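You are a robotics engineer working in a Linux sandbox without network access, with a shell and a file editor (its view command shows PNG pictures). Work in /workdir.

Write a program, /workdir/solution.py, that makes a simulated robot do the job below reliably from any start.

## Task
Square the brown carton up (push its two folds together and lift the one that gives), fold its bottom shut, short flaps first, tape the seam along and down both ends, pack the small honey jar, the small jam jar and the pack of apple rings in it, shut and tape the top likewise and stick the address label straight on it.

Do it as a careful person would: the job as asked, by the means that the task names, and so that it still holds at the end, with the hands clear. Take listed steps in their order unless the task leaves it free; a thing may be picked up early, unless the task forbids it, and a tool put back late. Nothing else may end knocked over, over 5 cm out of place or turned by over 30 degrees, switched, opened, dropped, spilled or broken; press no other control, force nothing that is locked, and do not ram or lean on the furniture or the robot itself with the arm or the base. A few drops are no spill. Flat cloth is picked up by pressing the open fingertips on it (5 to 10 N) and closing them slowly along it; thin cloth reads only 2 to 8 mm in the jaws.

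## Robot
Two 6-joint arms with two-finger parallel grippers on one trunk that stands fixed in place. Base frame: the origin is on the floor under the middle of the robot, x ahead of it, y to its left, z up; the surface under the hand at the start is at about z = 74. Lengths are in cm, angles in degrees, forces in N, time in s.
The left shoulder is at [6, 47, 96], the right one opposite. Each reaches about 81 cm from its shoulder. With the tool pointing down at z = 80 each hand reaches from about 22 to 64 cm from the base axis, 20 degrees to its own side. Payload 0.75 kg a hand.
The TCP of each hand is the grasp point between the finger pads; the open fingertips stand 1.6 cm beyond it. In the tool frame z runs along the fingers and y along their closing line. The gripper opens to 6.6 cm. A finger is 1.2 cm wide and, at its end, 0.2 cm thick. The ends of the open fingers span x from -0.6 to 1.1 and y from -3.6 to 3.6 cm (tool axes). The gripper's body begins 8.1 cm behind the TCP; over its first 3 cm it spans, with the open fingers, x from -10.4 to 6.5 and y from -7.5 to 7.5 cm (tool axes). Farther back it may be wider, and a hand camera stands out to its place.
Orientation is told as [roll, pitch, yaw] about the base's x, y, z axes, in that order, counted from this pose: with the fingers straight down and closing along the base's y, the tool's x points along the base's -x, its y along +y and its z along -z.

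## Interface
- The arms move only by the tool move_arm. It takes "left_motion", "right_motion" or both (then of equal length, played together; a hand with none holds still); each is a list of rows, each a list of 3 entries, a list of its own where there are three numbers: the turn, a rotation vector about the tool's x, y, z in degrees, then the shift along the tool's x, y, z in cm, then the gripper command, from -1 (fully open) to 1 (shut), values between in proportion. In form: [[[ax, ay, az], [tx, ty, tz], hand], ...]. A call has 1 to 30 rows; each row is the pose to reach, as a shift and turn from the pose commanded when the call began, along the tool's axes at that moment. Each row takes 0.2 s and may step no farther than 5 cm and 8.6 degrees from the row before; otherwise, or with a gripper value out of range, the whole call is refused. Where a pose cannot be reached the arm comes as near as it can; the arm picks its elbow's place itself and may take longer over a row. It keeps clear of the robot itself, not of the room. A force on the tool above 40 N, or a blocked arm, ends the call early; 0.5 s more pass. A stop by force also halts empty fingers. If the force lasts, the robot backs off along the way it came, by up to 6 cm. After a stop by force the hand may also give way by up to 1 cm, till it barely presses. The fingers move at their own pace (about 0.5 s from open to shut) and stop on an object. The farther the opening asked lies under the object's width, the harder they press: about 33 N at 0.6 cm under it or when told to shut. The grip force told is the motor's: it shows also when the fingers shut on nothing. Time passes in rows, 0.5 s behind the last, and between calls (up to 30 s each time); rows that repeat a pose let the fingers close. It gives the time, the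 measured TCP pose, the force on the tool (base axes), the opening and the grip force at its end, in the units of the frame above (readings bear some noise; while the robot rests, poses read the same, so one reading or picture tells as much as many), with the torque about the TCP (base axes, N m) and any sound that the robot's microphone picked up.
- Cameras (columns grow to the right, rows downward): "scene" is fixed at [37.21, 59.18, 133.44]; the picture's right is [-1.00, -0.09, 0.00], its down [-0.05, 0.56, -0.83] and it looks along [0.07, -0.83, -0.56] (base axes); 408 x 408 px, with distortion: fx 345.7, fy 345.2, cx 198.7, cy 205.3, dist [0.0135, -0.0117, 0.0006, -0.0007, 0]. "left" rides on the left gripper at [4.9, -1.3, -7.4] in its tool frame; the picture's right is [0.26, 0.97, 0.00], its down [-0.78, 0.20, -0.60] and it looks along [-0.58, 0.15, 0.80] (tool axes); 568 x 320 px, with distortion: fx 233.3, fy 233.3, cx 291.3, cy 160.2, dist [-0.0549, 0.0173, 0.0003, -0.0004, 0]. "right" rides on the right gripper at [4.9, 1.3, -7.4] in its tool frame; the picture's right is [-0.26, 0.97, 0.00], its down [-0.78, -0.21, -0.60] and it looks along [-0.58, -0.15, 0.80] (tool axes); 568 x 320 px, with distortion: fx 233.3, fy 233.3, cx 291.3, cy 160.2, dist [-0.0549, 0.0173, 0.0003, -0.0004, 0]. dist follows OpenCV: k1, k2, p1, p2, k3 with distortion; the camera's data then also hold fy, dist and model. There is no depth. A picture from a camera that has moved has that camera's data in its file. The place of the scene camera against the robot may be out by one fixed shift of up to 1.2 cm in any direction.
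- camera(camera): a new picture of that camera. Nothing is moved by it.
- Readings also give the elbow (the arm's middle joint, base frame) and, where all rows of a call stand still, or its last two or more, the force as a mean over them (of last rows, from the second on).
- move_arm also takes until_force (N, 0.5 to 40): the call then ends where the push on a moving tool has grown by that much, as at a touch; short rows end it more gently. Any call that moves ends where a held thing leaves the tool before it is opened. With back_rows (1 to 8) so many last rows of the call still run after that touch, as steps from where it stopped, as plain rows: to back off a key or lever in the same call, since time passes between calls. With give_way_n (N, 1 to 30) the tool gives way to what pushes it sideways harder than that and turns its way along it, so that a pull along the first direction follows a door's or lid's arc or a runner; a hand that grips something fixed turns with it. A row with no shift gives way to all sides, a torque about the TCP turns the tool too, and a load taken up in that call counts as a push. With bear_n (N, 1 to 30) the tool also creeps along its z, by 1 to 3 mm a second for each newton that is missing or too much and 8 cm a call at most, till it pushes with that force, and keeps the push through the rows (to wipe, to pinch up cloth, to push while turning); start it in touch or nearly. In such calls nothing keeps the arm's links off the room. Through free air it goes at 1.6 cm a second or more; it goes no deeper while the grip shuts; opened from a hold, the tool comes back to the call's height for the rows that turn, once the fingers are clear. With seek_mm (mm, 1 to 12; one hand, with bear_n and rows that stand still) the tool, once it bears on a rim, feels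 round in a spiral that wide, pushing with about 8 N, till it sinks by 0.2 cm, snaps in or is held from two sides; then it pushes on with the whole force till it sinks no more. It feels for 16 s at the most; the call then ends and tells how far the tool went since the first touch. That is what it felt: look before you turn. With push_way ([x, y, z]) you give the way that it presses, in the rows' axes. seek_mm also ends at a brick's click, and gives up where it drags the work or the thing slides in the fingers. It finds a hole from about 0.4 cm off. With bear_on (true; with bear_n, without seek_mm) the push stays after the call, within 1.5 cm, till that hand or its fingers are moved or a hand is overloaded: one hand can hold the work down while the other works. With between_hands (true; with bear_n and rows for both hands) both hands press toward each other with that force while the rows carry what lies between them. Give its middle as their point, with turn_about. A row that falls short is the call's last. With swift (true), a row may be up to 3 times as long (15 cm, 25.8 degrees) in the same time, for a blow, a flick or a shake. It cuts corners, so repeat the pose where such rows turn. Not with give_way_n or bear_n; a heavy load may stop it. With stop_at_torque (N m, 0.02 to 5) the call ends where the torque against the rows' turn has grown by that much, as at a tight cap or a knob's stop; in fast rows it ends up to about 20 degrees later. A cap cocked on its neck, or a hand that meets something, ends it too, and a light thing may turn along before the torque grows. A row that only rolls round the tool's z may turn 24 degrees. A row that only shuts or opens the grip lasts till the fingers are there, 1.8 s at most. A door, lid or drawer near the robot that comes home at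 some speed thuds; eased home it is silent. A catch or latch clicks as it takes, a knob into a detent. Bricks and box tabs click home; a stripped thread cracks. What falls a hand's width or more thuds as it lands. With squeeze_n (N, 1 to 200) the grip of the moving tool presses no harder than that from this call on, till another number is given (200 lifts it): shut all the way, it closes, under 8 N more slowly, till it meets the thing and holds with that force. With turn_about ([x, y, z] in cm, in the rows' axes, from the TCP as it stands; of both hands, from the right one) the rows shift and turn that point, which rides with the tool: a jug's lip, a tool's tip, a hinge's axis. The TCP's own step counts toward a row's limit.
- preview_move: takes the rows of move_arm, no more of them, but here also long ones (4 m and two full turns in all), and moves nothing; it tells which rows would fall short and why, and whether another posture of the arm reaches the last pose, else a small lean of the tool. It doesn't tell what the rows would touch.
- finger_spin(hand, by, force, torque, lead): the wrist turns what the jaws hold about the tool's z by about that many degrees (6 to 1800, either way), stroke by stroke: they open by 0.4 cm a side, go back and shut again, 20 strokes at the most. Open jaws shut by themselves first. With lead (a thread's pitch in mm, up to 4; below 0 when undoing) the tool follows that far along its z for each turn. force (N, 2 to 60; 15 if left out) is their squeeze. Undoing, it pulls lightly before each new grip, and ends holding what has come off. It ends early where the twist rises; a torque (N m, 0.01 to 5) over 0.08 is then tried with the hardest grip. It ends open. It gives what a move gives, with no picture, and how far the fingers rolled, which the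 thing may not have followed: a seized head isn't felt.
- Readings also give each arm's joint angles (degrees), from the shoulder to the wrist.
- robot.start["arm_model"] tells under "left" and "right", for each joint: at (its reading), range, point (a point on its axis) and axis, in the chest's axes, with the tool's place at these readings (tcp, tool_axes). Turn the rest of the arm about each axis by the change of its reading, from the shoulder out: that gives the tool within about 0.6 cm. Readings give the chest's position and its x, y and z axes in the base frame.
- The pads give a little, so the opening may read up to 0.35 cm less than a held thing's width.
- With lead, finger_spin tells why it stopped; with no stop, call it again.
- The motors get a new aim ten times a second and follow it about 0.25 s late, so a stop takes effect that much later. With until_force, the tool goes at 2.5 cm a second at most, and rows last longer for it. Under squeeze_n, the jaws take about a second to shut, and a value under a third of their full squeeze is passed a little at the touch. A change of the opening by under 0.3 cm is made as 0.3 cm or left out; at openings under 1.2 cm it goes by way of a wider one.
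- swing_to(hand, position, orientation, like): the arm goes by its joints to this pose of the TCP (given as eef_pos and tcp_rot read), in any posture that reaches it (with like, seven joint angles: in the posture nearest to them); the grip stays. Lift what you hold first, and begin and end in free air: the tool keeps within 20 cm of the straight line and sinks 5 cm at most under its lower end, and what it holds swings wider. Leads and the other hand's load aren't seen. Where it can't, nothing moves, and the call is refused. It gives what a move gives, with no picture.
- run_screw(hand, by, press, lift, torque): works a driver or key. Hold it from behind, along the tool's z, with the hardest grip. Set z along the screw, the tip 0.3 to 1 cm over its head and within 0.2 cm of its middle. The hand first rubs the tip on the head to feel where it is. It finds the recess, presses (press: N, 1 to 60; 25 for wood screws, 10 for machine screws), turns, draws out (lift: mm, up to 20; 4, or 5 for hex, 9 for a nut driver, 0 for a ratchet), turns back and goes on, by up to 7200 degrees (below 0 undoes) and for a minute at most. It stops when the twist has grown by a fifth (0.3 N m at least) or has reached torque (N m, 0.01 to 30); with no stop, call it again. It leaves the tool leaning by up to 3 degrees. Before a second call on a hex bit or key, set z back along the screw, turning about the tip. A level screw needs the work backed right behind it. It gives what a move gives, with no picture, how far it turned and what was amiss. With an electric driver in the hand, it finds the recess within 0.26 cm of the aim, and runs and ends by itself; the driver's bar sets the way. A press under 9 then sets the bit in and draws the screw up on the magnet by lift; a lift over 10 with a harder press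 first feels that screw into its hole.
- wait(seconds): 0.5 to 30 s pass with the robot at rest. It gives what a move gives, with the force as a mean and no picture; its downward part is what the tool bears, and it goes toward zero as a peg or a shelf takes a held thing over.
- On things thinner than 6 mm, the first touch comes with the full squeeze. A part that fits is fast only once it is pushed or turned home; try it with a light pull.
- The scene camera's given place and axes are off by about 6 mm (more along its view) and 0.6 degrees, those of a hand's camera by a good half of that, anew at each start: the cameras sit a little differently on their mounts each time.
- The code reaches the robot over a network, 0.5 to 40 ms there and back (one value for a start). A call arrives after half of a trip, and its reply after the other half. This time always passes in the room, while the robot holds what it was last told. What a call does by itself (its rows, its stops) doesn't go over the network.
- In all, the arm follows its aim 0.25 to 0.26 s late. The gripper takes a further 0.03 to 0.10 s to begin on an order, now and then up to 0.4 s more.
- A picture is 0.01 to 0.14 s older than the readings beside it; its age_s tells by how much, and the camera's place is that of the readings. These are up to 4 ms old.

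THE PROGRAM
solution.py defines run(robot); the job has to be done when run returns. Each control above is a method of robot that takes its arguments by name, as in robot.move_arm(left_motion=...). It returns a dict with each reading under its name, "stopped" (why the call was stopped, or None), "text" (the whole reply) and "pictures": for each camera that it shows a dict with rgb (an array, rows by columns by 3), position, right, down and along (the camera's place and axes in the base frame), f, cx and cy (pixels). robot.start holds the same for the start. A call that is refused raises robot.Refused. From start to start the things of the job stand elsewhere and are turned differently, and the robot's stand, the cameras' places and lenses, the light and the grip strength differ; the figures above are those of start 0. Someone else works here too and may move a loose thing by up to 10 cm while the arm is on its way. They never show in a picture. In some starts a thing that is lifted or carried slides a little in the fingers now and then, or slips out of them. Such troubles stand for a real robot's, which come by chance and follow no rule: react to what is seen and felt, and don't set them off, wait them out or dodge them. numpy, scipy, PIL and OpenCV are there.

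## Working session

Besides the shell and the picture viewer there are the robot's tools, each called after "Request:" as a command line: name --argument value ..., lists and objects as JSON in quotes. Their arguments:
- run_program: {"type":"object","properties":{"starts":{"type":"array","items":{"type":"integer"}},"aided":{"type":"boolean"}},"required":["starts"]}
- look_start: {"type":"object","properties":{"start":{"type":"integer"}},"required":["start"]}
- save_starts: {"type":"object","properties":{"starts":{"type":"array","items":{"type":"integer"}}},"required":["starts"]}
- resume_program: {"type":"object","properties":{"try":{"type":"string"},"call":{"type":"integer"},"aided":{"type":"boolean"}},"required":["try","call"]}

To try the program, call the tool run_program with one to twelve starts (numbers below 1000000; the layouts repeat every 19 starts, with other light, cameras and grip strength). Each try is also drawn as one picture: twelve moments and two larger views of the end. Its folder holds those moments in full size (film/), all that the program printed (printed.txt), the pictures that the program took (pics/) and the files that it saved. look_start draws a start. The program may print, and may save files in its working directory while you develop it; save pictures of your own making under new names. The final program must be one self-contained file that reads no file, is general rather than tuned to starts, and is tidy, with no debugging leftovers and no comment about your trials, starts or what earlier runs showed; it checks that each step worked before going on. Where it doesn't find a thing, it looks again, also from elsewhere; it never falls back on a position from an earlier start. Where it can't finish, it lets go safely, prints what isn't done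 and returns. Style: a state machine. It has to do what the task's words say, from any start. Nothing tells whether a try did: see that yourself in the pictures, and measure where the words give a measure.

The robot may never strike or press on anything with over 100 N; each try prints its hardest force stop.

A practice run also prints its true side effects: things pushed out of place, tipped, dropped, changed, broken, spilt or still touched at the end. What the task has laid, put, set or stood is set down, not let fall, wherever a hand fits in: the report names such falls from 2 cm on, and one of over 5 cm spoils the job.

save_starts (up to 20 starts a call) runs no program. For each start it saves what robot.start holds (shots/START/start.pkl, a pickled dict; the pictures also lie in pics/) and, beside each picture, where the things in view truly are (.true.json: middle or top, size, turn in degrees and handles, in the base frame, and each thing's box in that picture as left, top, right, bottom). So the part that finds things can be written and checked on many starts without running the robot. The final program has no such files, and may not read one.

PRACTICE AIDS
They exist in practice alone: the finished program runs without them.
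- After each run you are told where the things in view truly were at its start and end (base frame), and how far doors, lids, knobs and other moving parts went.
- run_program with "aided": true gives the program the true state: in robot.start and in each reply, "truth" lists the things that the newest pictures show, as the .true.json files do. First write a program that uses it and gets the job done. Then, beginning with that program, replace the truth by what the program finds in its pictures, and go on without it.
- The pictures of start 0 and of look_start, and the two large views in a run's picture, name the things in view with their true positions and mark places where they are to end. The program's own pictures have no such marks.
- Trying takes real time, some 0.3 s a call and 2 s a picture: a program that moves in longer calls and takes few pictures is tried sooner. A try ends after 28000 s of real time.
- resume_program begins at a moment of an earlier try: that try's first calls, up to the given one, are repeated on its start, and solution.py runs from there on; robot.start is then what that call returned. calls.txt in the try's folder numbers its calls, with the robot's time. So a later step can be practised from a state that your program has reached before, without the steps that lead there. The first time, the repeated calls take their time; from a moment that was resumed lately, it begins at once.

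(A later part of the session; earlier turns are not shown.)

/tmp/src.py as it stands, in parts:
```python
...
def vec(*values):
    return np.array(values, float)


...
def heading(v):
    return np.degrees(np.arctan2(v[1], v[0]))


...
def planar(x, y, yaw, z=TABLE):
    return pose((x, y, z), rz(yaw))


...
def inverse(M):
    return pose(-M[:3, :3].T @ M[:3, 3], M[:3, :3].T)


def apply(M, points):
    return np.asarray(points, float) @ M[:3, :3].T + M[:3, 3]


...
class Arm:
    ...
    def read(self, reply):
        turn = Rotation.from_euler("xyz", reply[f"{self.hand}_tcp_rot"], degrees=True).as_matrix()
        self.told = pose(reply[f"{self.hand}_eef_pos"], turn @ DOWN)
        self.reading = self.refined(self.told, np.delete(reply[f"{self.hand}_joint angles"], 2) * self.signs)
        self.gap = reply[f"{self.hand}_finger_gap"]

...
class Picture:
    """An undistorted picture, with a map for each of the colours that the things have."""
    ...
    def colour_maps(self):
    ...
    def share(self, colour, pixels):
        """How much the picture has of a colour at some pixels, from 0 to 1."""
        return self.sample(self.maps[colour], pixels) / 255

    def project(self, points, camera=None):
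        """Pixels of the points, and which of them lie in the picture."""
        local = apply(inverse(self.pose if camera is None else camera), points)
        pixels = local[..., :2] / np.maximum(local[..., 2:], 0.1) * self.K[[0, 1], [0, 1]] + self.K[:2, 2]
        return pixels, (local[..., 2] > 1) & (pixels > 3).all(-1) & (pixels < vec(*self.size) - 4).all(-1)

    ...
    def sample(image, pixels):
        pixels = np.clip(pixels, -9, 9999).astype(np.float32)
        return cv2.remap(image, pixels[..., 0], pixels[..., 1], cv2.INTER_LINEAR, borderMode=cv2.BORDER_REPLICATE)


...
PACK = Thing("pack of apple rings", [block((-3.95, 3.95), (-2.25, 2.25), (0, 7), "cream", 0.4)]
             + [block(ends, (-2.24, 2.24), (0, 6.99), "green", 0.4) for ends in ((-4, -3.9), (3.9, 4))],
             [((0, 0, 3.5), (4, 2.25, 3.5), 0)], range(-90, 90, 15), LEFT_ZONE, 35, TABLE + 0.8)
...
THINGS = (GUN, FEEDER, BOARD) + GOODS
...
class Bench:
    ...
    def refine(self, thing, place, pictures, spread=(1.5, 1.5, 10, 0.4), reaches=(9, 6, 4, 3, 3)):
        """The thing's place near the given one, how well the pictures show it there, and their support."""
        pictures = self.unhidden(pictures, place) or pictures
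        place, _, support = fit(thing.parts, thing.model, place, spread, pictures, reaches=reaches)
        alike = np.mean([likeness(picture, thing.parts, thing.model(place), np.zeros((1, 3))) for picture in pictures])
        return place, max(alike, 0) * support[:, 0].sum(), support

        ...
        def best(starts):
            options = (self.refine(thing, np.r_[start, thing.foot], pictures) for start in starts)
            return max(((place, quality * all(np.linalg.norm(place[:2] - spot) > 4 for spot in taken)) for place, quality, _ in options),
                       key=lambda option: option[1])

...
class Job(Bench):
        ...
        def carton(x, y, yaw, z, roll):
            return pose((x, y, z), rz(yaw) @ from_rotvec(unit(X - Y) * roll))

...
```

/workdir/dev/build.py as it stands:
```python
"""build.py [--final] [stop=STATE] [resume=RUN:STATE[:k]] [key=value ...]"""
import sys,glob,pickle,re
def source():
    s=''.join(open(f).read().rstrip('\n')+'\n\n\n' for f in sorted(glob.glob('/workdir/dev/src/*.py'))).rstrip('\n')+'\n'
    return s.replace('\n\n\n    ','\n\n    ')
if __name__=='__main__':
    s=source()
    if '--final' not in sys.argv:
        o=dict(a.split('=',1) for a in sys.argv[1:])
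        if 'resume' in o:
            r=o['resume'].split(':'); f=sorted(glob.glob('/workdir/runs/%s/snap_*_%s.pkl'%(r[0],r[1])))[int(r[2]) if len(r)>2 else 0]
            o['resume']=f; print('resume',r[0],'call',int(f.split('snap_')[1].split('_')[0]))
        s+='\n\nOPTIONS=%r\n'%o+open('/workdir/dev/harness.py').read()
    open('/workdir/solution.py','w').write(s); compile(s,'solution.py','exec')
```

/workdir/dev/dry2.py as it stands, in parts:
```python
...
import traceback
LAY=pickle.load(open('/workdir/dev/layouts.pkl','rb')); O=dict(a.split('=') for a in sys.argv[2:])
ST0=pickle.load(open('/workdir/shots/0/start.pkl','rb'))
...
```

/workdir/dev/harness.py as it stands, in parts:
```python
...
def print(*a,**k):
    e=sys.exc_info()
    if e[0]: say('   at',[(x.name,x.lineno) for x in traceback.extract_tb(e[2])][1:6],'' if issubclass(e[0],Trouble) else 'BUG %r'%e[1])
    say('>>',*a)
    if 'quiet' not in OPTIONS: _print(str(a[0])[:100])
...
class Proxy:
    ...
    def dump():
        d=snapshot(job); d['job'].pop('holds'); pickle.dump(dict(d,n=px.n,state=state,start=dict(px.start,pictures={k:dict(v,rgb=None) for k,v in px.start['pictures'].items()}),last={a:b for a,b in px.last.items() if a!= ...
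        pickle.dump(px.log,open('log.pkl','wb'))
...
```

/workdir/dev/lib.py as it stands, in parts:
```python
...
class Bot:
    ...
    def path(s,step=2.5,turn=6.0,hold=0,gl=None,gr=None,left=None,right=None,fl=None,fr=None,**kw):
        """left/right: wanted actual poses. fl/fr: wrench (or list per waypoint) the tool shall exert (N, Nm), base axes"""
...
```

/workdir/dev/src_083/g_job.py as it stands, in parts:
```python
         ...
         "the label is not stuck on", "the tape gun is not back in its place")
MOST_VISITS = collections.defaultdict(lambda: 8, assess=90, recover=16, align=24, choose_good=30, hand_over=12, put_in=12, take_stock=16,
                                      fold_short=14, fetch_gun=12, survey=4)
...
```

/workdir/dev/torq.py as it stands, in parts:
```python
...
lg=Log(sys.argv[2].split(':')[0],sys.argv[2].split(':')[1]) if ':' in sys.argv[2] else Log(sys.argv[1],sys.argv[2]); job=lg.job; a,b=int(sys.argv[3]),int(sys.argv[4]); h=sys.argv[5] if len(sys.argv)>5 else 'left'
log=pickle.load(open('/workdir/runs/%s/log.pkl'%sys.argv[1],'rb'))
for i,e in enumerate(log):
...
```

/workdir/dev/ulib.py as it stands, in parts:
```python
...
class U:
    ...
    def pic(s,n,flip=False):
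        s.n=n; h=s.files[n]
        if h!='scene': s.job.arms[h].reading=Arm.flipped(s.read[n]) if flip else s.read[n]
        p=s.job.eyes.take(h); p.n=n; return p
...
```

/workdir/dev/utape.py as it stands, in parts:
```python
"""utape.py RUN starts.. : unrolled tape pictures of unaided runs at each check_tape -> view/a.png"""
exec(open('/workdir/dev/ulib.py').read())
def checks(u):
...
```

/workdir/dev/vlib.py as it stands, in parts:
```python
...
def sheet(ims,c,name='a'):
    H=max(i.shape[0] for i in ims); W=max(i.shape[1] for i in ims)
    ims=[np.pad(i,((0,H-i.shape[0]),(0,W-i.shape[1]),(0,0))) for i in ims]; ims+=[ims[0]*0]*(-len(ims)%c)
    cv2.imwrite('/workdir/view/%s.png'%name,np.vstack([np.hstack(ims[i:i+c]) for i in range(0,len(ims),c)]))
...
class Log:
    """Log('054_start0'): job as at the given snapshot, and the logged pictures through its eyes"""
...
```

View /workdir/view/a.png

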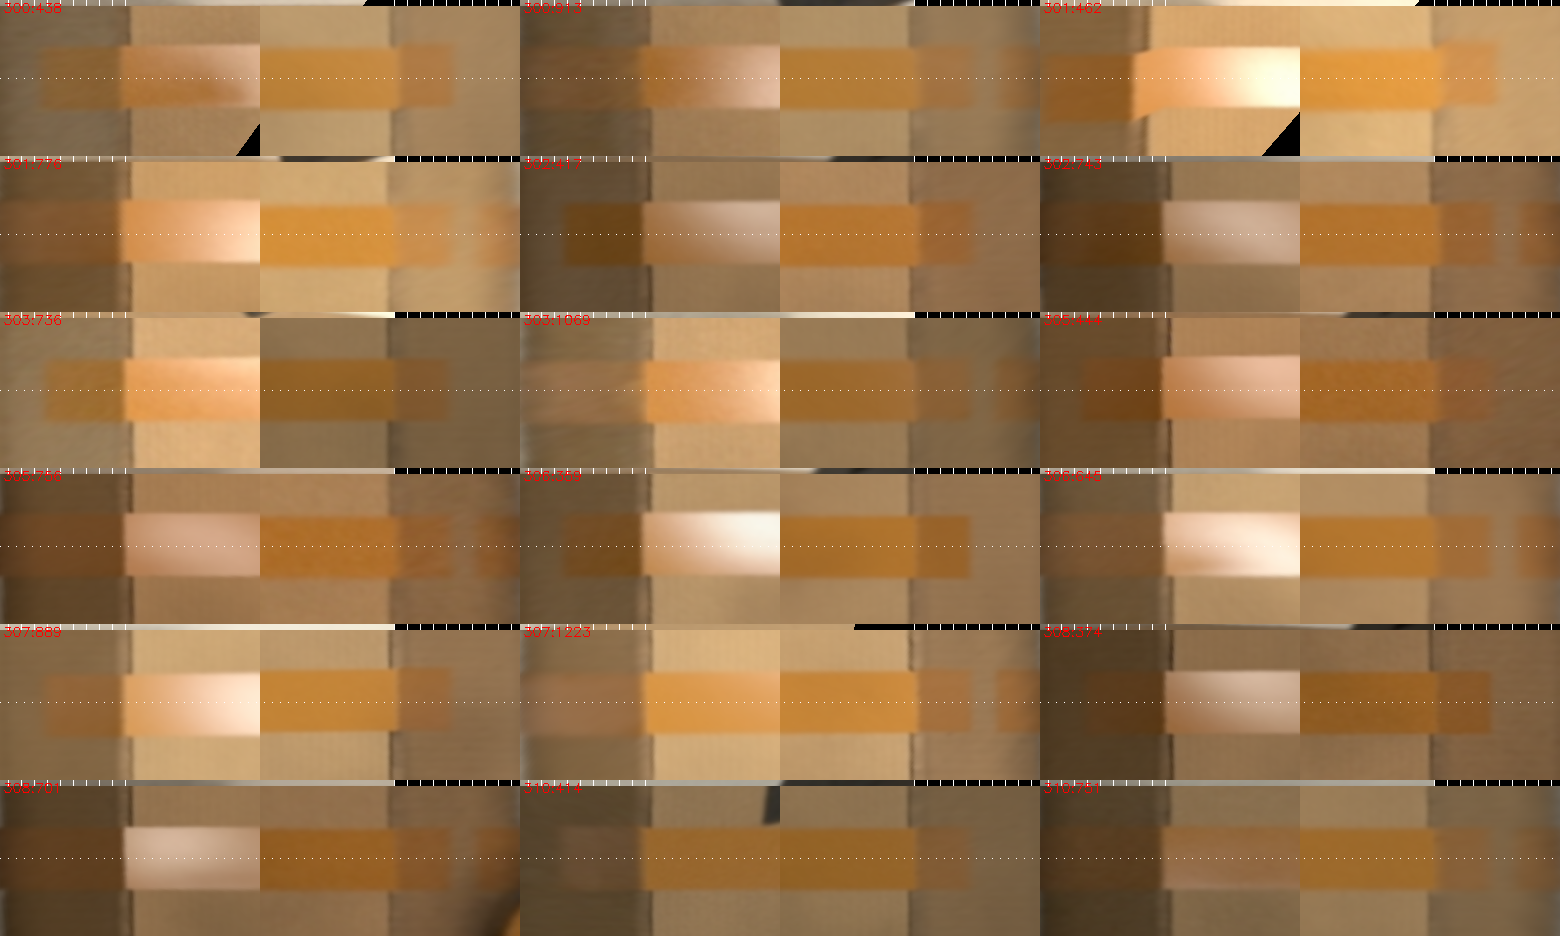

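```bash
cd /workdir; cat dev/gunlog.py; cat dev/strokes.py; grep -E 'tape>|take_gun>' runs/074_start29/full.txt runs/074_start28/full.txt runs/076_start204/full.txt | cut -c1-170
```

```text
"""gunlog.py RUN a b: believed roller (u,w,z,tilt) vs truth where known"""
exec(open('/workdir/dev/vlib.py').read()); exec(open('/workdir/dev/report.py').read())
lg=Log(sys.argv[1],'tape',int(sys.argv[4]) if len(sys.argv)>4 else 0); job=lg.job; a,b=int(sys.argv[2]),int(sys.argv[3]); F=job.frame
def st(G):
    R=np.column_stack([-Z,X,-Y]).T@G[:3,:3]; return f1(apply(G,NOSE))+' t%.0f'%heading(R[:,0])
for i,e in enumerate(lg.log):
    if a<=e['n']<=b and e['kind']!='pic':
        job.arms['right'].read(e['last']); M=job.arms['right'].tool; nx=e if 'tool' in e else lg.log[min(i+1,len(lg.log)-1)]
        s='%d %s goal%s is%s F%s g%.2f'%(e['n'],e['who'][:2][-1],st(inverse(F)@nx['goal']['right']@job.gun_held),st(inverse(F)@M@job.gun_held),f0(F[:3,:3].T@e['last']['right_force']),e['last']['right_finger_gap'])
        job.arms['left'].read(e['last']); s+=' L'+f1(apply(inverse(F)@job.arms['left'].tool,Z*TIP))
        print(s)
"""strokes.py RUN...: per tape stroke: grip force, gaps, roller"""
exec(open('/workdir/dev/vlib.py').read()); exec(open('/workdir/dev/report.py').read())
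import glob
for d in sorted(sum((glob.glob('/workdir/runs/%s_start*'%r) for r in sys.argv[1:]),[])):
    run=d.split('/')[-1]
    for k,sn in enumerate(sorted(glob.glob(d+'/snap_*_tape.pkl'),key=lambda f:int(f.split('snap_')[1][:4]))):
        if sn.endswith('check_tape.pkl'): continue
        n=int(sn.split('snap_')[1][:4]); k=[s for s in sorted(glob.glob(d+'/snap_*_tape.pkl')) if not s.endswith('check_tape.pkl')].index(sn)
        try: lg=Log(run,'tape',k)
        except Exception as ex: print(run,k,ex); continue
        job=lg.job; F=job.frame; es=[]
        for e in lg.log:
            if e['n']>n:
                if e['state']!='tape': break
                if e['kind']=='move_arm': es.append(e)
        if len(es)<4: continue
        job.arms['right'].read(es[2]['last']); M=job.arms['right'].tool; nx=es[2]
        d3=apply(inverse(F)@M@job.gun_held,NOSE)-apply(inverse(F)@nx['goal']['right']@job.gun_held,NOSE)
        print(run[:3],run[9:],n,'F%.0f'%es[1]['last']['right_finger_force'],f1(d3),' '.join('%.0f'%(10*(e['last']['right_finger_gap']-2.18)) for e in es))
runs/074_start29/full.txt:371 14m take_gun>tape
runs/074_start29/full.txt:399 16m tape>return_gun ..r.r...rrr....rrrr.rr..r..-0.5|r.-2.2|r.-3.4|.-3.7|.-4.2|.-4.6|.-5.7|.-5.7|s.-5.3|.-4.9|.
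runs/074_start29/full.txt:424 17m check_tape>assess (61 74 64 62 58 60 61 60 59 59 57 56 31 25) true(38.9 -16.6 -50.2)(90 90 90 90 90)
runs/074_start29/full.txt:710 28m take_gun>tape
runs/074_start29/full.txt:738 32m tape>return_gun ..r.r...rrr.r...rrrr.rr..r..-0.4|.-1.0|.-1.2|.-1.4|.-1.6|.-1.9|.-2.4|.-1.9|.-1.1|.-0.5|s.
runs/074_start29/full.txt:765 33m check_tape>assess (8 51 69 61 62 60 62 63 58 61 55 53 26 22) true(39.3 -17.8 -49.4)(90 90 90 90 90)
runs/074_start28/full.txt:391 15m take_gun>tape
runs/074_start28/full.txt:419 17m tape>return_gun ..r.r...rrrr....rrrr.rr..r..-0.5|r.-2.1|r.-3.4|.-4.0|.-4.5|.-5.0|.-5.9|.-5.6|s.-5.5|.-5.0|.
runs/074_start28/full.txt:445 18m check_tape>assess (69 70 69 64 63 61 64 64 60 62 61 60 32 26) true(39.7 -17.1 -50.2)(90 90 90 90 90)
runs/074_start28/full.txt:710 28m take_gun>tape
runs/074_start28/full.txt:738 32m tape>return_gun ..r.r...rrrr....rrrr.rr..r..-0.4|r.-2.2|.-3.1|r.-3.6|.-4.1|sr.-4.7|.-5.8|.-5.7|.-5.4|.-4.9|s.
runs/074_start28/full.txt:763 33m check_tape>assess (48 53 67 63 64 64 62 60 62 60 58 60 28 22) true(39.6 -17.8 -49.4)(90 90 90 90 90)
runs/076_start204/full.txt:384 13m take_gun>tape
runs/076_start204/full.txt:404 15m tape>return_gun ..r.r...rrrr....rrrr.rr..r.r..s.
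runs/076_start204/full.txt:429 16m check_tape>assess (40 49 62 59 59 56 60 58 57 54 45 45 23 20)
runs/076_start204/full.txt:753 26m take_gun>tape
runs/076_start204/full.txt:773 29m tape>return_gun ..r.r..r.rrr....rrrr.rr..r.rsr..s.
runs/076_start204/full.txt:800 30m check_tape>assess (14 22 66 61 61 59 60 60 60 57 54 48 31 27)
```

```bash
cd /workdir && python3 - <<'EOF'
import glob
print(sorted(glob.glob('/workdir/runs/074_start29/snap_*_tape.pkl')))
EOF
python3 dev/gunlog.py 074_start29 711 738 2; echo; python3 dev/gunlog.py 074_start28 711 738 2
```

```text
['/workdir/runs/074_start29/snap_0371_tape.pkl', '/workdir/runs/074_start29/snap_0411_check_tape.pkl', '/workdir/runs/074_start29/snap_0710_tape.pkl', '/workdir/runs/074_start29/snap_0750_check_tape.pkl']
711 roll:64 goal(15.0 -0.0 3.0) t-40 is(15.1 -0.2 2.4) t-40 F(-10 -8 -7) g2.16 L(-6.6 -0.1 0.6)
713 tape:1775 goal(15.0 -0.0 3.0) t-40 is(15.1 -0.2 2.4) t-40 F(-10 -7 -6) g2.16 L(-6.6 -0.1 0.6)
715 roll:64 goal(12.9 -0.2 -2.2) t-62 is(13.0 -0.4 -2.8) t-62 F(-13 -8 -2) g2.16 L(-6.6 -0.1 0.6)
716 roll:64 goal(11.4 -0.2 -2.2) t-62 is(11.2 -0.4 -3.1) t-62 F(3 -1 -8) g2.16 L(-6.6 -0.2 0.6)
717 roll:64 goal(11.4 -0.2 0.4) t-68 is(10.7 -0.5 0.7) t-71 F(6 4 -9) g2.16 L(-6.6 -0.1 0.6)
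718 roll:64 goal(11.2 -0.2 1.2) t-65 is(10.2 -0.4 1.4) t-67 F(14 9 -7) g2.16 L(-6.6 -0.1 0.6)
719 roll:64 goal(9.3 -0.2 1.6) t-27 is(8.5 -0.5 1.3) t-29 F(8 8 0) g2.16 L(-6.6 -0.1 0.6)
720 roll:64 goal(2.0 -0.2 1.4) t-10 is(1.6 -0.6 1.1) t-10 F(4 7 6) g2.16 L(-6.5 -0.1 0.6)
721 tape:1786 goal(2.0 -0.2 1.4) t-10 is(1.5 -0.8 1.1) t-10 F(1 2 -1) g2.16 L(-6.3 0.1 3.0)
722 tape:1787 goal(2.0 -0.2 1.4) t-10 is(1.5 -0.8 1.1) t-10 F(1 2 1) g2.16 L(-2.1 5.6 0.9)
723 tape:1788 goal(2.0 -0.2 1.4) t-10 is(1.5 -0.9 1.1) t-10 F(1 2 0) g2.16 L(-2.1 5.7 0.8)
724 roll:64 goal(-6.0 -0.2 1.0) t10 is(-5.9 -0.1 1.2) t10 F(4 -6 7) g2.16 L(-2.1 5.7 0.8)
725 roll:64 goal(-9.2 -0.2 1.4) t25 is(-9.2 -0.5 1.2) t25 F(7 -6 2) g2.16 L(-2.1 5.7 0.8)
726 roll:67 goal(-10.7 -0.2 1.3) t47 is(-11.5 -1.0 -0.2) t45 F(6 -7 -5) g2.16 L(-2.1 5.6 0.8)
727 roll:67 goal(-11.4 -0.2 0.1) t68 is(-11.2 -0.7 -0.5) t68 F(3 -9 0) g2.18 L(-2.1 5.7 0.8)
728 roll:67 goal(-11.4 -0.2 0.0) t69 is(-11.2 -0.8 -0.4) t69 F(1 -8 0) g2.18 L(-2.1 5.7 0.8)
729 roll:67 goal(-11.4 -0.2 -2.0) t69 is(-11.4 -0.4 -0.9) t71 F(-17 2 8) g2.16 L(-2.1 5.7 0.8)
730 roll:67 goal(-11.4 -0.2 -2.7) t68 is(-11.5 -0.2 -1.2) t70 F(-24 5 4) g2.16 L(-2.1 5.7 0.8)
731 roll:67 goal(-11.4 -0.2 -3.3) t66 is(-11.6 -0.0 -1.4) t69 F(-25 5 7) g2.16 L(-2.1 5.7 0.8)
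732 roll:67 goal(-11.4 -0.2 -3.8) t65 is(-11.7 0.1 -1.6) t68 F(-26 5 7) g2.18 L(-2.1 5.7 0.8)
733 roll:67 goal(-11.4 -0.2 -4.3) t64 is(-11.8 0.2 -1.9) t67 F(-27 4 9) g2.18 L(-2.1 5.7 0.8)
734 roll:67 goal(-11.4 -0.2 -4.6) t55 is(-12.6 0.3 -2.4) t56 F(-21 2 12) g2.26 L(-2.1 5.7 0.8)
735 roll:67 goal(-11.4 -0.2 -4.6) t45 is(-12.8 0.8 -1.9) t45 F(-21 1 17) g2.26 L(-2.1 5.7 0.8)
736 roll:67 goal(-11.4 -0.2 -4.6) t35 is(-12.5 1.4 -1.1) t35 F(-17 2 22) g2.21 L(-2.0 5.7 0.8)
737 roll:67 goal(-11.8 -0.2 -4.7) t25 is(-12.2 1.9 -0.6) t26 F(-14 4 27) g2.18 L(-2.1 5.4 0.8)
738 roll:64 goal(-16.0 -0.2 7.9) t0 is(-15.9 -0.3 7.6) t0 F(0 -0 -11) g2.16 L(-2.1 5.4 0.8)

711 roll:64 goal(15.0 0.0 3.0) t-40 is(15.2 -0.3 2.5) t-40 F(-11 -8 -5) g2.17 L(-6.6 -0.2 0.6)
713 tape:1775 goal(15.0 0.0 3.0) t-40 is(15.2 -0.2 2.5) t-40 F(-10 -8 -6) g2.17 L(-6.6 -0.2 0.6)
715 roll:64 goal(12.9 0.1 -2.0) t-63 is(13.0 -0.1 -2.5) t-62 F(-13 -9 -2) g2.17 L(-6.6 -0.2 0.6)
716 roll:64 goal(11.4 0.1 -2.0) t-63 is(11.2 -0.2 -3.0) t-63 F(16 6 -8) g2.17 L(-6.6 -0.2 0.6)
717 roll:64 goal(11.4 0.1 0.6) t-69 is(10.4 -0.1 0.9) t-71 F(15 9 -10) g2.17 L(-6.6 -0.2 0.6)
718 roll:64 goal(11.2 0.1 1.4) t-66 is(10.1 -0.1 1.5) t-68 F(14 10 -9) g2.17 L(-6.6 -0.2 0.6)
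719 roll:64 goal(9.2 0.1 1.7) t-28 is(8.3 -0.3 1.3) t-30 F(9 7 0) g2.17 L(-6.6 -0.2 0.6)
720 roll:64 goal(1.9 0.1 1.5) t-11 is(1.2 -0.4 1.0) t-11 F(5 8 5) g2.17 L(-6.6 -0.2 0.6)
721 tape:1786 goal(1.9 0.1 1.5) t-11 is(1.1 -0.4 1.0) t-11 F(4 8 3) g2.17 L(-6.3 0.1 3.1)
722 tape:1787 goal(1.9 0.1 1.5) t-11 is(1.1 -0.4 1.0) t-11 F(4 6 3) g2.17 L(-2.0 5.6 0.8)
723 tape:1788 goal(1.9 0.1 1.5) t-11 is(1.1 -0.5 1.0) t-11 F(2 6 1) g2.17 L(-2.1 5.3 0.7)
724 roll:64 goal(-6.2 0.1 1.0) t9 is(-6.4 -0.0 1.0) t9 F(4 -6 4) g2.17 L(-2.1 5.3 0.7)
725 roll:64 goal(-9.4 0.1 1.4) t24 is(-9.5 -0.2 1.0) t24 F(6 -6 0) g2.17 L(-2.1 5.3 0.7)
726 roll:67 goal(-10.9 0.1 1.2) t46 is(-11.4 -0.8 -0.2) t45 F(8 -8 -5) g2.17 L(-2.1 5.3 0.7)
727 roll:67 goal(-11.5 0.1 -0.1) t67 is(-11.0 -0.5 -0.6) t67 F(4 -8 -1) g2.17 L(-2.1 5.3 0.7)
728 roll:67 goal(-11.5 0.1 -0.1) t68 is(-10.9 -0.4 -0.6) t69 F(3 -8 -2) g2.17 L(-2.1 5.3 0.7)
729 roll:67 goal(-11.5 0.1 -2.1) t68 is(-11.0 -0.4 -2.3) t69 F(-7 -1 0) g2.17 L(-2.1 5.3 0.7)
730 roll:67 goal(-11.5 0.1 -2.8) t67 is(-10.9 -0.4 -3.3) t68 F(-20 8 -6) g2.17 L(-2.1 5.3 0.7)
731 roll:67 goal(-11.5 0.1 -3.4) t66 is(-10.9 -0.5 -3.7) t67 F(-20 8 -5) g2.17 L(-2.1 5.3 0.7)
732 roll:67 goal(-11.5 0.1 -4.0) t64 is(-10.9 -0.3 -4.2) t66 F(-17 5 -5) g2.20 L(-2.1 5.3 0.7)
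733 roll:67 goal(-11.5 0.1 -4.4) t63 is(-10.8 -0.4 -4.8) t65 F(-19 7 -5) g2.20 L(-2.1 5.3 0.7)
734 roll:67 goal(-11.5 0.1 -4.7) t54 is(-10.8 -0.5 -5.9) t55 F(-11 8 -6) g2.20 L(-2.1 5.3 0.7)
735 roll:67 goal(-11.6 0.1 -4.7) t44 is(-10.8 -0.5 -5.8) t45 F(-12 8 -7) g2.20 L(-2.1 5.3 0.7)
736 roll:67 goal(-11.6 0.1 -4.7) t34 is(-11.2 -0.4 -5.5) t35 F(-11 7 -5) g2.20 L(-2.1 5.3 0.7)
737 roll:67 goal(-12.0 0.1 -4.7) t24 is(-11.8 -0.2 -5.0) t25 F(-11 7 -1) g2.20 L(-2.1 5.3 0.7)
738 roll:64 goal(-16.1 0.1 8.0) t-1 is(-16.1 -0.1 7.5) t-0 F(-1 1 -9) g2.20 L(-2.1 5.3 0.7)
```

```bash
cd /workdir; cat > dev/mkset.py <<'EOF'
"""collect groups (scene + 4 left views) of the first stock-taking with refined true places -> dev/findset/*.pkl (raw rgb + poses)"""
exec(open('/workdir/dev/ulib.py').read())
os.makedirs('/workdir/dev/findset',exist_ok=True)
LAY=pickle.load(open('/workdir/dev/layouts.pkl','rb'))
def pack(p): return dict(eye=p.eye,K=p.K,rgb=p.rgb.round().clip(0,255).astype('uint8'),size=p.size,pose=p.pose,white=p.white,n=p.n)
for d in sorted(sum((glob.glob('/workdir/runs/%s_start*'%r) for r in sys.argv[1:]),[])):
    run=d.split('/')[-1]; st=int(run.split('start')[1]); lay=LAY[st%19]
    try:
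        if os.path.exists(d+'/log.pkl'):
            lg=Log(run,'take_stock',0); job=lg.job; n0=lg.snap['n']; es=[]
            for e in lg.log:
                if e['n']>n0:
                    if e['state']!='take_stock': break
                    if e['kind']=='pic': es.append(e)
            P=[lg.pic(e) for e in es]
        else:
            u=U(run); job=u.job; P=[]
            for n in u.ns[21:]:
                P.append(u.pic(n))
                if ''.join(p.eye[0] for p in P[-3:])=='slr': break
    except Exception as ex: print(run,'skip',repr(ex)); continue
    s=''.join(p.eye[0] for p in P); G=[P[m.start():m.end()] for m in re.finditer('sllll',s)]
    T=planar(*job.carton[:3])@inverse(planar(*lay['flat'])); places={}
    for t in THINGS[1:]:
        p=lay['places'][t.name]; M=T@planar(*p); g=np.r_[M[:2,3],heading(M[:3,0]),p[3]]
        r=job.refine(t,g,sum(G,[]))[0]; places[t.name]=r if np.linalg.norm(r[:2]-g[:2])<1.5 else g
    print(run,s,[round(float(np.linalg.norm(places[t.name][:2]-apply(T,vec(*lay['places'][t.name][:2],74))[:2])),1) for t in THINGS[1:]],flush=True)
    pickle.dump(dict(groups=[[pack(p) for p in g] for g in G],places=places,carton=job.carton),open('/workdir/dev/findset/%s.pkl'%run,'wb'))
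EOF
(python3 dev/mkset.py 069 074 > /tmp/m1 2>&1 &  python3 dev/mkset.py 076 083 > /tmp/m2 2>&1; wait; cat /tmp/m1 /tmp/m2)
```

```text
069_start17 srrrrsllll [0.2, 0.1, 0.1, 0.1, 0.1]
069_start19 srrrrsllll [0.2, 0.2, 0.2, 0.1, 0.1]
069_start20 srrrrsllll [0.0, 0.2, 0.3, 0.2, 0.2]
069_start21 srrrrsrrrrsllll [0.7, 0.1, 0.3, 0.1, 0.2]
069_start22 srrrrsllll [0.2, 0.1, 0.2, 0.1, 0.2]
069_start23 srrrrsllll [0.4, 0.3, 0.4, 0.3, 0.3]
069_start28 srrrrsllll [0.2, 0.2, 0.2, 0.2, 0.1]
069_start29 srrrrsllll [0.3, 0.2, 0.3, 0.2, 0.0]
069_start30 srrrrsllll [0.2, 0.3, 0.3, 0.4, 0.4]
069_start32 srrrrsllllsllllsllllsllllsllllsllllsllllsllllsllllsllllsllllsllllsllllsllllsllllsllllsllllsllllsllllsllllsllllsllllsllllsllllsllllsllllsllllsllllsllllsllllsllllsllllsllllsllllsllllsllllsllllsllllsllllsllllsllllsllllsllllsllllsllllsllllsllllsllll [0.3, 0.8, 0.7, 0.4, 0.2]
069_start35 srrrrsllll [0.3, 0.2, 0.3, 0.2, 0.2]
069_start6 srrrrsllll [0.2, 0.1, 0.0, 0.1, 0.1]
074_start20 srrrrsllll [0.0, 0.3, 0.3, 0.2, 0.2]
074_start21 srrrrsrrrrsllll [0.8, 0.1, 0.3, 0.1, 0.2]
074_start24 srrrrsllll [0.3, 0.2, 0.3, 0.2, 0.1]
074_start26 srrrrsllll [0.1, 0.2, 0.3, 0.2, 0.3]
074_start27 srrrrsllll [0.2, 0.1, 0.2, 0.1, 0.2]
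074_start28 srrrrsllll [0.3, 0.2, 0.2, 0.2, 0.0]
074_start29 srrrrsllll [0.2, 0.2, 0.3, 0.2, 0.1]
074_start31 srrrrsllll [0.1, 0.1, 0.2, 0.2, 0.2]
074_start33 srrrrsllll [0.1, 0.1, 0.1, 0.1, 0.2]
074_start34 srrrrsllll [0.2, 0.1, 0.2, 0.2, 0.2]
074_start37 srrrrsllll [0.4, 0.4, 0.3, 0.3, 0.3]
074_start51 srrrrsllll [0.2, 0.0, 0.0, 0.0, 0.1]
076_start200 srrrrsllll [0.2, 0.2, 0.2, 0.2, 0.2]
076_start201 srrrrsllllsllllsllll [0.1, 0.2, 0.2, 0.2, 0.2]
076_start202 srrrrsllll [0.0, 0.2, 0.1, 0.0, 0.1]
076_start203 srrrrsllll [0.1, 0.2, 0.1, 0.2, 0.1]
076_start204 srrrrsllll [0.1, 0.2, 0.1, 0.1, 0.2]
076_start205 srrrrsllllsllll [0.1, 0.2, 0.2, 0.1, 0.1]
076_start206 srrrrsllllsllll [0.3, 0.3, 0.4, 0.3, 0.2]
076_start207 srrrrsllll [0.1, 0.2, 0.2, 0.2, 0.2]
076_start208 srrrrsllll [0.3, 0.2, 0.2, 0.2, 0.2]
076_start209 srrrrsllll [0.0, 0.1, 0.2, 0.1, 0.1]
076_start210 srrrrsllll [0.0, 0.2, 0.3, 0.2, 0.2]
076_start211 srrrrsllll [0.2, 0.3, 0.1, 0.2, 0.3]
083_start300 srrrrsllllslr [0.2, 0.2, 0.1, 0.2, 0.2]
083_start301 srrrrsllllsllllsllllsllllslr [0.3, 0.2, 0.3, 0.2, 0.2]
083_start302 srrrrsllllslr [0.2, 0.3, 0.2, 0.4, 0.3]
083_start303 srrrrsllllsllllslr [0.3, 0.4, 0.3, 0.3, 0.4]
083_start304 srrrrsllllslr [0.1, 0.2, 0.2, 0.2, 0.1]
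083_start305 srrrrsllllslr [0.0, 0.2, 0.2, 0.2, 0.2]
083_start306 srrrrsllllslr [0.1, 0.3, 0.1, 0.2, 0.2]
083_start307 srrrrsllllsllllsllllsllllslr [0.3, 0.3, 0.5, 0.3, 0.3]
083_start308 srrrrsllllslr [0.3, 0.3, 0.3, 0.1, 0.1]
083_start309 srrrrsllllslr [0.3, 1.0, 1.1, 1.4, 0.7]
083_start310 srrrrsllllsllllsllllslr [0.3, 0.2, 0.2, 0.2, 0.3]
083_start311 srrrrsllllslr [0.2, 0.2, 0.0, 0.1, 0.1]
```

```bash
cd /workdir && cat > dev/fset.py <<'EOF'
exec(open('/workdir/dev/vlib.py').read())
def unpack(d):
    p=Picture.__new__(Picture); vars(p).update(d); p.rgb=d['rgb'].astype(np.float32); p.told=p.pose; p.maps=p.colour_maps(); return p
def sets(pattern='*',most=2):
    for f in sorted(glob.glob('/workdir/dev/findset/%s.pkl'%pattern)):
        d=pickle.load(open(f,'rb')); d['groups']=[[unpack(p) for p in g] for g in d['groups'][:most]]; yield os.path.basename(f)[:-4],d
class B(Bench):
    def __init__(s,carton): s.carton=carton; s.places={}; s.lost=set()
EOF
cat > /tmp/t3.py <<'EOF'
exec(open('/workdir/dev/fset.py').read())
rows=[]; tops=[]
for run,d in sets(most=1):
    b=B(d['carton']); P=d['groups'][0]
    print(run[:3],run[9:].ljust(3),' '.join('%s %3.0f'%(t.name[:3],b.refine(t,d['places'][t.name],P)[1]) for t in THINGS[1:]),end=' | ')
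    M=planar(*d['places'][PACK.name]); best=None
    for p in P[1:]:
        px,seen=p.project(apply(M,np.stack(np.broadcast_arrays(np.arange(-4.5,4.5,.1)[None],np.arange(2.8,-2.8,-.1)[:,None],7.),-1)))
        if seen.all() and p.share('dark',px).mean()<.05:
            im=p.sample(p.rgb,px); k=np.ptp(px[...,0])*np.ptp(px[...,1])
            if best is None or k>best[0]: best=k,im,p
    if best:
        _,im,p=best; t=im[8:-8,8:-8].reshape(-1,3); t=t[t.sum(1)>np.percentile(t.sum(1),50)]; t=np.median(t,0); l=np.log(t/p.white+.02)
        print('white',p.white.round(),'top',t.round(),'red %.2f yel %.2f lev %.2f min %.2f'%(l[0]-l[1],l[1]-l[2],np.exp(l).max(),np.exp(l).min()),end='')
        tops.append(cv2.resize(im[...,::-1].astype('uint8'),None,fx=1.6,fy=1.6))
    print()
sheet(tops,8)
EOF
python3 /tmp/t3.py
```

```text
069 17  lab 104 boa 119 hon  35 jam  75 pac 151 | white [196. 181. 153.] top [239. 216. 166.] red 0.02 yel 0.10 lev 1.24 min 1.11
069 19  lab 110 boa 159 hon  71 jam  80 pac 115 | white [211. 194. 170.] top [243. 221. 175.] red 0.01 yel 0.10 lev 1.17 min 1.05
069 20  lab 323 boa 140 hon  78 jam 105 pac 161 | white [184. 178. 157.] top [216. 202. 160.] red 0.03 yel 0.11 lev 1.19 min 1.04
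069 21  lab  79 boa 125 hon  60 jam  77 pac 168 | white [175. 162. 142.] top [201. 179. 139.] red 0.04 yel 0.11 lev 1.17 min 1.01
069 22  lab 232 boa 190 hon  55 jam 105 pac 153 | white [168. 160. 137.] top [217. 202. 157.] red 0.02 yel 0.09 lev 1.31 min 1.17
069 23  lab 239 boa 124 hon  34 jam  73 pac  67 | white [171. 157. 135.] top [206. 182. 143.] red 0.04 yel 0.09 lev 1.23 min 1.08
069 28  lab  39 boa 176 hon  73 jam  63 pac 210 | white [203. 191. 166.] top [235. 213. 165.] red 0.04 yel 0.11 lev 1.18 min 1.01
069 29  lab 336 boa 105 hon  60 jam  71 pac 136 | white [185. 168. 146.] top [215. 187. 146.] red 0.04 yel 0.10 lev 1.18 min 1.02
069 30  lab 197 boa 195 hon  63 jam  75 pac  67 | white [158. 145. 121.] top [195. 172. 132.] red 0.04 yel 0.09 lev 1.26 min 1.11
069 32  lab   0 boa   0 hon  63 jam   0 pac   0 | white [619. 128.  18.] top [255.  94.  13.] red -0.56 yel 0.03 lev 0.76 min 0.43
069 35  lab 493 boa 160 hon  61 jam  83 pac  42 | white [164. 161. 153.] top [193. 179. 149.] red 0.06 yel 0.12 lev 1.19 min 1.00
069 6   lab 235 boa 133 hon  55 jam 100 pac 112 | white [160. 151. 135.] top [185. 167. 133.] red 0.05 yel 0.11 lev 1.18 min 1.01
074 20  lab 333 boa 141 hon  81 jam 104 pac 153 | white [198. 191. 169.] top [232. 217. 173.] red 0.03 yel 0.10 lev 1.19 min 1.04
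074 21  lab  76 boa 125 hon  59 jam  76 pac 162 | white [192. 178. 155.] top [220. 196. 153.] red 0.04 yel 0.11 lev 1.17 min 1.00
074 24  lab 198 boa 143 hon  86 jam  65 pac 214 | white [185. 176. 153.] top [212. 196. 154.] red 0.03 yel 0.10 lev 1.16 min 1.03
074 26  lab 174 boa 152 hon  55 jam  73 pac 184 | white [180. 173. 146.] top [212. 196. 150.] red 0.03 yel 0.10 lev 1.20 min 1.05
074 27  lab 238 boa 145 hon  69 jam  82 pac 204 | white [229. 203. 168.] top [254. 227. 171.] red -0.01 yel 0.10 lev 1.14 min 1.04
074 28  lab  38 boa 197 hon  69 jam  77 pac 185 | white [181. 170. 148.] top [173. 155. 114.] red 0.05 yel 0.16 lev 0.98 min 0.79
074 29  lab 327 boa 104 hon  60 jam  69 pac 133 | white [186. 168. 146.] top [216. 187. 146.] red 0.04 yel 0.11 lev 1.18 min 1.02
074 31  lab 163 boa 165 hon  68 jam 101 pac 143 | white [215. 208. 182.] top [254. 242. 192.] red 0.01 yel 0.10 lev 1.20 min 1.07
074 33  lab 240 boa 199 hon  76 jam  89 pac 184 | white [212. 196. 173.] top [240. 222. 180.] red 0.01 yel 0.09 lev 1.16 min 1.06
074 34  lab 321 boa 124 hon  84 jam  83 pac  38 | white [229. 213. 186.] top [254. 244. 200.] red -0.03 yel 0.06 lev 1.16 min 1.10
074 37  lab 168 boa 158 hon  78 jam  89 pac 180 | white [187. 171. 149.] top [229. 206. 161.] red 0.02 yel 0.10 lev 1.24 min 1.10
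074 51  lab 152 boa 110 hon  89 jam  98 pac 140 | white [147. 143. 125.] top [180. 167. 133.] red 0.04 yel 0.10 lev 1.24 min 1.08
076 200 lab 506 boa 148 hon  40 jam 107 pac  39 | white [140. 135. 120.] top [169. 155. 123.] red 0.05 yel 0.11 lev 1.23 min 1.05
076 201 lab 242 boa  76 hon  15 jam  52 pac  54 | white [137. 122.  99.] top [164. 142. 103.] red 0.03 yel 0.11 lev 1.22 min 1.06
076 202 lab 477 boa 145 hon  61 jam  91 pac  85 | white [208. 202. 180.] top [243. 228. 183.] red 0.03 yel 0.11 lev 1.19 min 1.04
076 203 lab 402 boa 150 hon  38 jam  83 pac 143 | white [218. 203. 184.] top [253. 236. 192.] red -0.00 yel 0.10 lev 1.18 min 1.06
076 204 lab 429 boa 121 hon  79 jam  96 pac  88 | white [180. 172. 152.] top [210. 192. 153.] red 0.05 yel 0.10 lev 1.19 min 1.03
076 205 lab 328 boa 114 hon  20 jam  63 pac  31 | white [201. 188. 167.] top [227. 210. 169.] red 0.01 yel 0.09 lev 1.15 min 1.03
076 206 lab 478 boa  77 hon  61 jam  69 pac  16 | white [188. 172. 143.] top [217. 190. 139.] red 0.05 yel 0.12 lev 1.18 min 1.00
076 207 lab 359 boa 122 hon  62 jam  79 pac 182 | white [184. 168. 140.] top [225. 199. 152.] red 0.03 yel 0.08 lev 1.24 min 1.11
076 208 lab 369 boa 132 hon  29 jam  95 pac  67 | white [219. 204. 175.] top [254. 233. 183.] red 0.01 yel 0.09 lev 1.18 min 1.06
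076 209 lab 364 boa 127 hon  58 jam  91 pac 109 | white [190. 183. 160.] top [222. 206. 162.] red 0.03 yel 0.11 lev 1.19 min 1.03
076 210 lab 430 boa  91 hon  23 jam  86 pac  88 | white [158. 154. 136.] top [189. 175. 138.] red 0.05 yel 0.11 lev 1.22 min 1.04
076 211 lab 220 boa 121 hon  44 jam  37 pac  65 | 
083 300 lab 349 boa 111 hon  39 jam  75 pac  52 | white [227. 207. 179.] top [254. 233. 184.] red -0.01 yel 0.09 lev 1.14 min 1.04
083 301 lab 512 boa  57 hon  61 jam  51 pac  16 | white [249. 223. 184.] top [254. 249. 190.] red -0.09 yel 0.08 lev 1.14 min 1.04
083 302 lab 338 boa 124 hon  65 jam  89 pac 228 | white [155. 144. 125.] top [184. 167. 133.] red 0.02 yel 0.09 lev 1.21 min 1.09
083 303 lab 386 boa 145 hon  23 jam  89 pac  11 | white [264. 245. 208.] top [254. 254. 223.] red -0.07 yel -0.03 lev 1.09 min 0.98
083 304 lab 265 boa 127 hon  59 jam 101 pac  92 | white [208. 198. 175.] top [240. 220. 174.] red 0.04 yel 0.11 lev 1.17 min 1.02
083 305 lab 362 boa  93 hon  25 jam 101 pac  57 | white [199. 175. 146.] top [236. 199. 149.] red 0.04 yel 0.11 lev 1.21 min 1.04
083 306 lab 185 boa 128 hon  59 jam  56 pac  64 | 
083 307 lab 431 boa 116 hon  38 jam  94 pac   0 | white [242. 229. 205.] top [253. 252. 224.] red -0.05 yel 0.01 lev 1.12 min 1.07
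083 308 lab 362 boa 150 hon  27 jam 106 pac 134 | white [172. 157. 133.] top [206. 182. 143.] red 0.03 yel 0.08 lev 1.22 min 1.09
083 309 lab  36 boa  39 hon  24 jam  21 pac  40 | white [168. 166. 151.] top [195. 183. 149.] red 0.05 yel 0.10 lev 1.18 min 1.01
083 310 lab 381 boa 164 hon  38 jam  86 pac  13 | 
083 311 lab 322 boa 157 hon  82 jam  81 pac 104 | 
```

View /workdir/view/a.png

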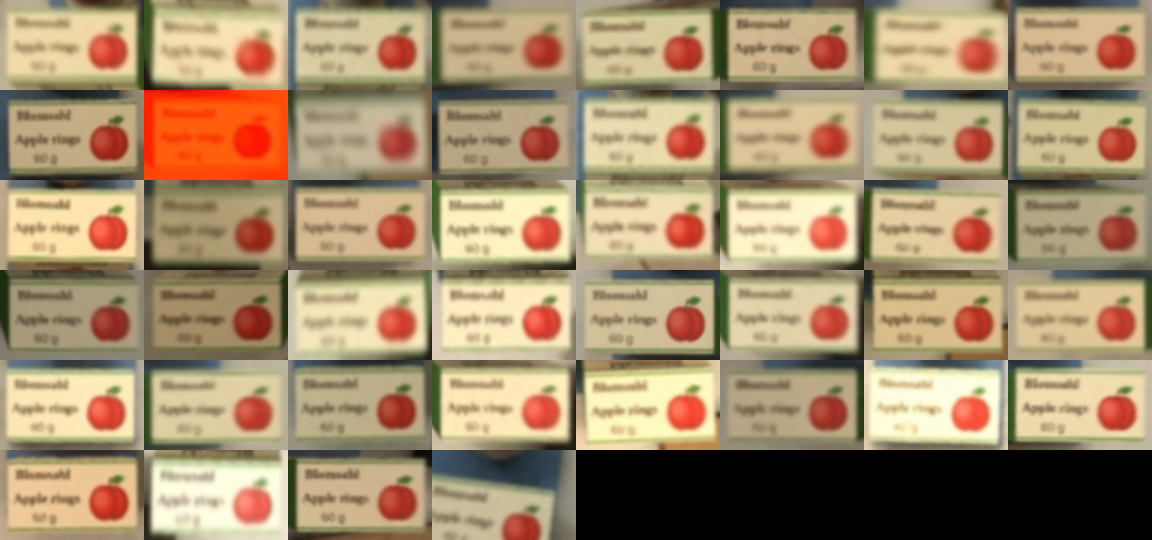

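```bash
cd /workdir && cat > /tmp/t4.py <<'EOF'
exec(open('/workdir/dev/fset.py').read())
# apple centre and radius
A=[]
for run,d in sets(most=1):
    if run in('069_start32','083_start309'): continue
    M=planar(*d['places'][PACK.name])
    for p in d['groups'][0][1:]:
        x,y=np.broadcast_arrays(np.arange(0,4,.05)[None],np.arange(-2.2,2.2,.05)[:,None]); px,seen=p.project(apply(M,np.stack([x,y,0*x+7],-1)))
        if seen.all() and p.share('dark',px).mean()<.05:
            r=p.share('red',px)>.5
            if r.sum()>200: A.append((x[r].mean(),y[r].mean(),np.sqrt(r.sum()/np.pi)*.05,2*x[r].std(),2*y[r].std()))
A=np.array(A); print(len(A),np.median(A,0),np.percentile(A,[5,95],axis=0))
EOF
python3 /tmp/t4.py; cat dev/ed.py; sed -n 1,149p dev/src/a_geometry.py
```

```text
127 [ 2.26 -0.47  1.13  1.18  1.07] [[ 2.17 -0.62  1.07  1.13  1.01]
 [ 2.43 -0.39  1.16  1.22  1.11]]
def sub(f,a,b):
    import glob
    p=glob.glob('/workdir/dev/src/'+f+'*')[0]; s=open(p).read(); assert s.count(a)==1,(f,a[:60],s.count(a)); open(p,'w').write(s.replace(a,b))
def method(f,name,new):
    """replace a method/function by name"""
    import glob,re
    p=glob.glob('/workdir/dev/src/'+f+'*')[0]; s=open(p).read()
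    m=re.search(r'^( *)def %s\(.*?(?=\n\n+(?:\1(?:def |@|# -)|[A-Za-z#@])|\Z)'%name,s,re.S|re.M); assert m,name
    open(p,'w').write(s[:m.start()]+new.strip('\n')+s[m.end():])
"""Square up a carton, tape its bottom, pack it, tape its top and label it.

Lengths are in cm, angles in degrees and forces in N; poses are 4x4 matrices in the base frame.
The carton's frame has u along the seam, w across it and z up.
"""
import collections
import contextlib
import functools
import itertools
import re

import cv2
import numpy as np
from scipy.optimize import least_squares
from scipy.spatial.transform import Rotation

X, Y, Z = np.eye(3)
TABLE = 74.0
TABLE_EDGE = 27.0  # the table begins at this x or nearer
HANDS = ("left", "right")


# ---------------------------------------------------------------- geometry

def vec(*values):
    return np.array(values, float)


def unit(v):
    return np.asarray(v, float) / np.linalg.norm(v)


def sin(a):
    return np.sin(np.radians(a))


def cos(a):
    return np.cos(np.radians(a))


def wrap(a, period=360):
    return (a + period / 2) % period - period / 2


def heading(v):
    return np.degrees(np.arctan2(v[1], v[0]))


def rx(a):
    c, s = cos(a), sin(a)
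    return np.array([[1, 0, 0], [0, c, -s], [0, s, c]])


def ry(a):
    c, s = cos(a), sin(a)
    return np.array([[c, 0, s], [0, 1, 0], [-s, 0, c]])


def rz(a):
    c, s = cos(a), sin(a)
    return np.array([[c, -s, 0], [s, c, 0], [0, 0, 1]])


def from_rotvec(v):
    return cv2.Rodrigues(np.radians(np.asarray(v, float)))[0]


def to_rotvec(R):
    return Rotation.from_matrix(R).as_rotvec(degrees=True)


def pose(p=(0, 0, 0), R=None):
    M = np.eye(4)
    M[:3, 3] = p
    if R is not None:
        M[:3, :3] = R
    return M


def planar(x, y, yaw, z=TABLE):
    return pose((x, y, z), rz(yaw))


def twist(v):
    """The pose for three shifts and a rotation vector."""
    return pose(v[:3], from_rotvec(v[3:]))


def inverse(M):
    return pose(-M[:3, :3].T @ M[:3, 3], M[:3, :3].T)


def apply(M, points):
    return np.asarray(points, float) @ M[:3, :3].T + M[:3, 3]


def shifted(M, d):
    return pose(M[:3, 3] + d, M[:3, :3])


def backed(M, d):
    """The tool pose M drawn back along its fingers."""
    return shifted(M, -d * M[:3, 2])


def about(point, axis, angle):
    R = from_rotvec(unit(axis) * angle)
    return pose(point - R @ point, R)


def blend(A, B, s):
    turn = to_rotvec(A[:3, :3].T @ B[:3, :3])
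    return pose(A[:3, 3] + (B[:3, 3] - A[:3, 3]) * s, A[:3, :3] @ from_rotvec(turn * s))


def distance(A, B):
    """Length and angle between two poses."""
    trace = np.trace(A[:3, :3].T @ B[:3, :3])
    return np.linalg.norm(A[:3, 3] - B[:3, 3]), np.degrees(np.arccos(np.clip((trace - 1) / 2, -1, 1)))


def aim(z, x):
    """The orientation whose z lies along z and whose x lies nearest to x."""
    z = unit(z)
    x = unit(x - z * np.dot(x, z))
    return np.column_stack([x, np.cross(z, x), z])


def grid(xs, ys, zs):
    return np.array(np.meshgrid(xs, ys, zs), float).reshape(3, -1).T


def best_of(candidates, cost, rooms, enough):
    """The candidate that leaves most room, counted up to enough, for the least cost; and that room.

    rooms(candidate) yields the room that is left in each respect.
    """
    best, best_room, best_value = None, -99.0, -np.inf
    for candidate in sorted(candidates, key=cost):
        room, price = enough, cost(candidate)
        if room - price <= best_value:
            break
        for value in rooms(candidate):
            room = min(room, value)
            if room - price <= best_value:
                break
        else:
            best, best_room, best_value = candidate, room, room - price
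    return best, best_room
```

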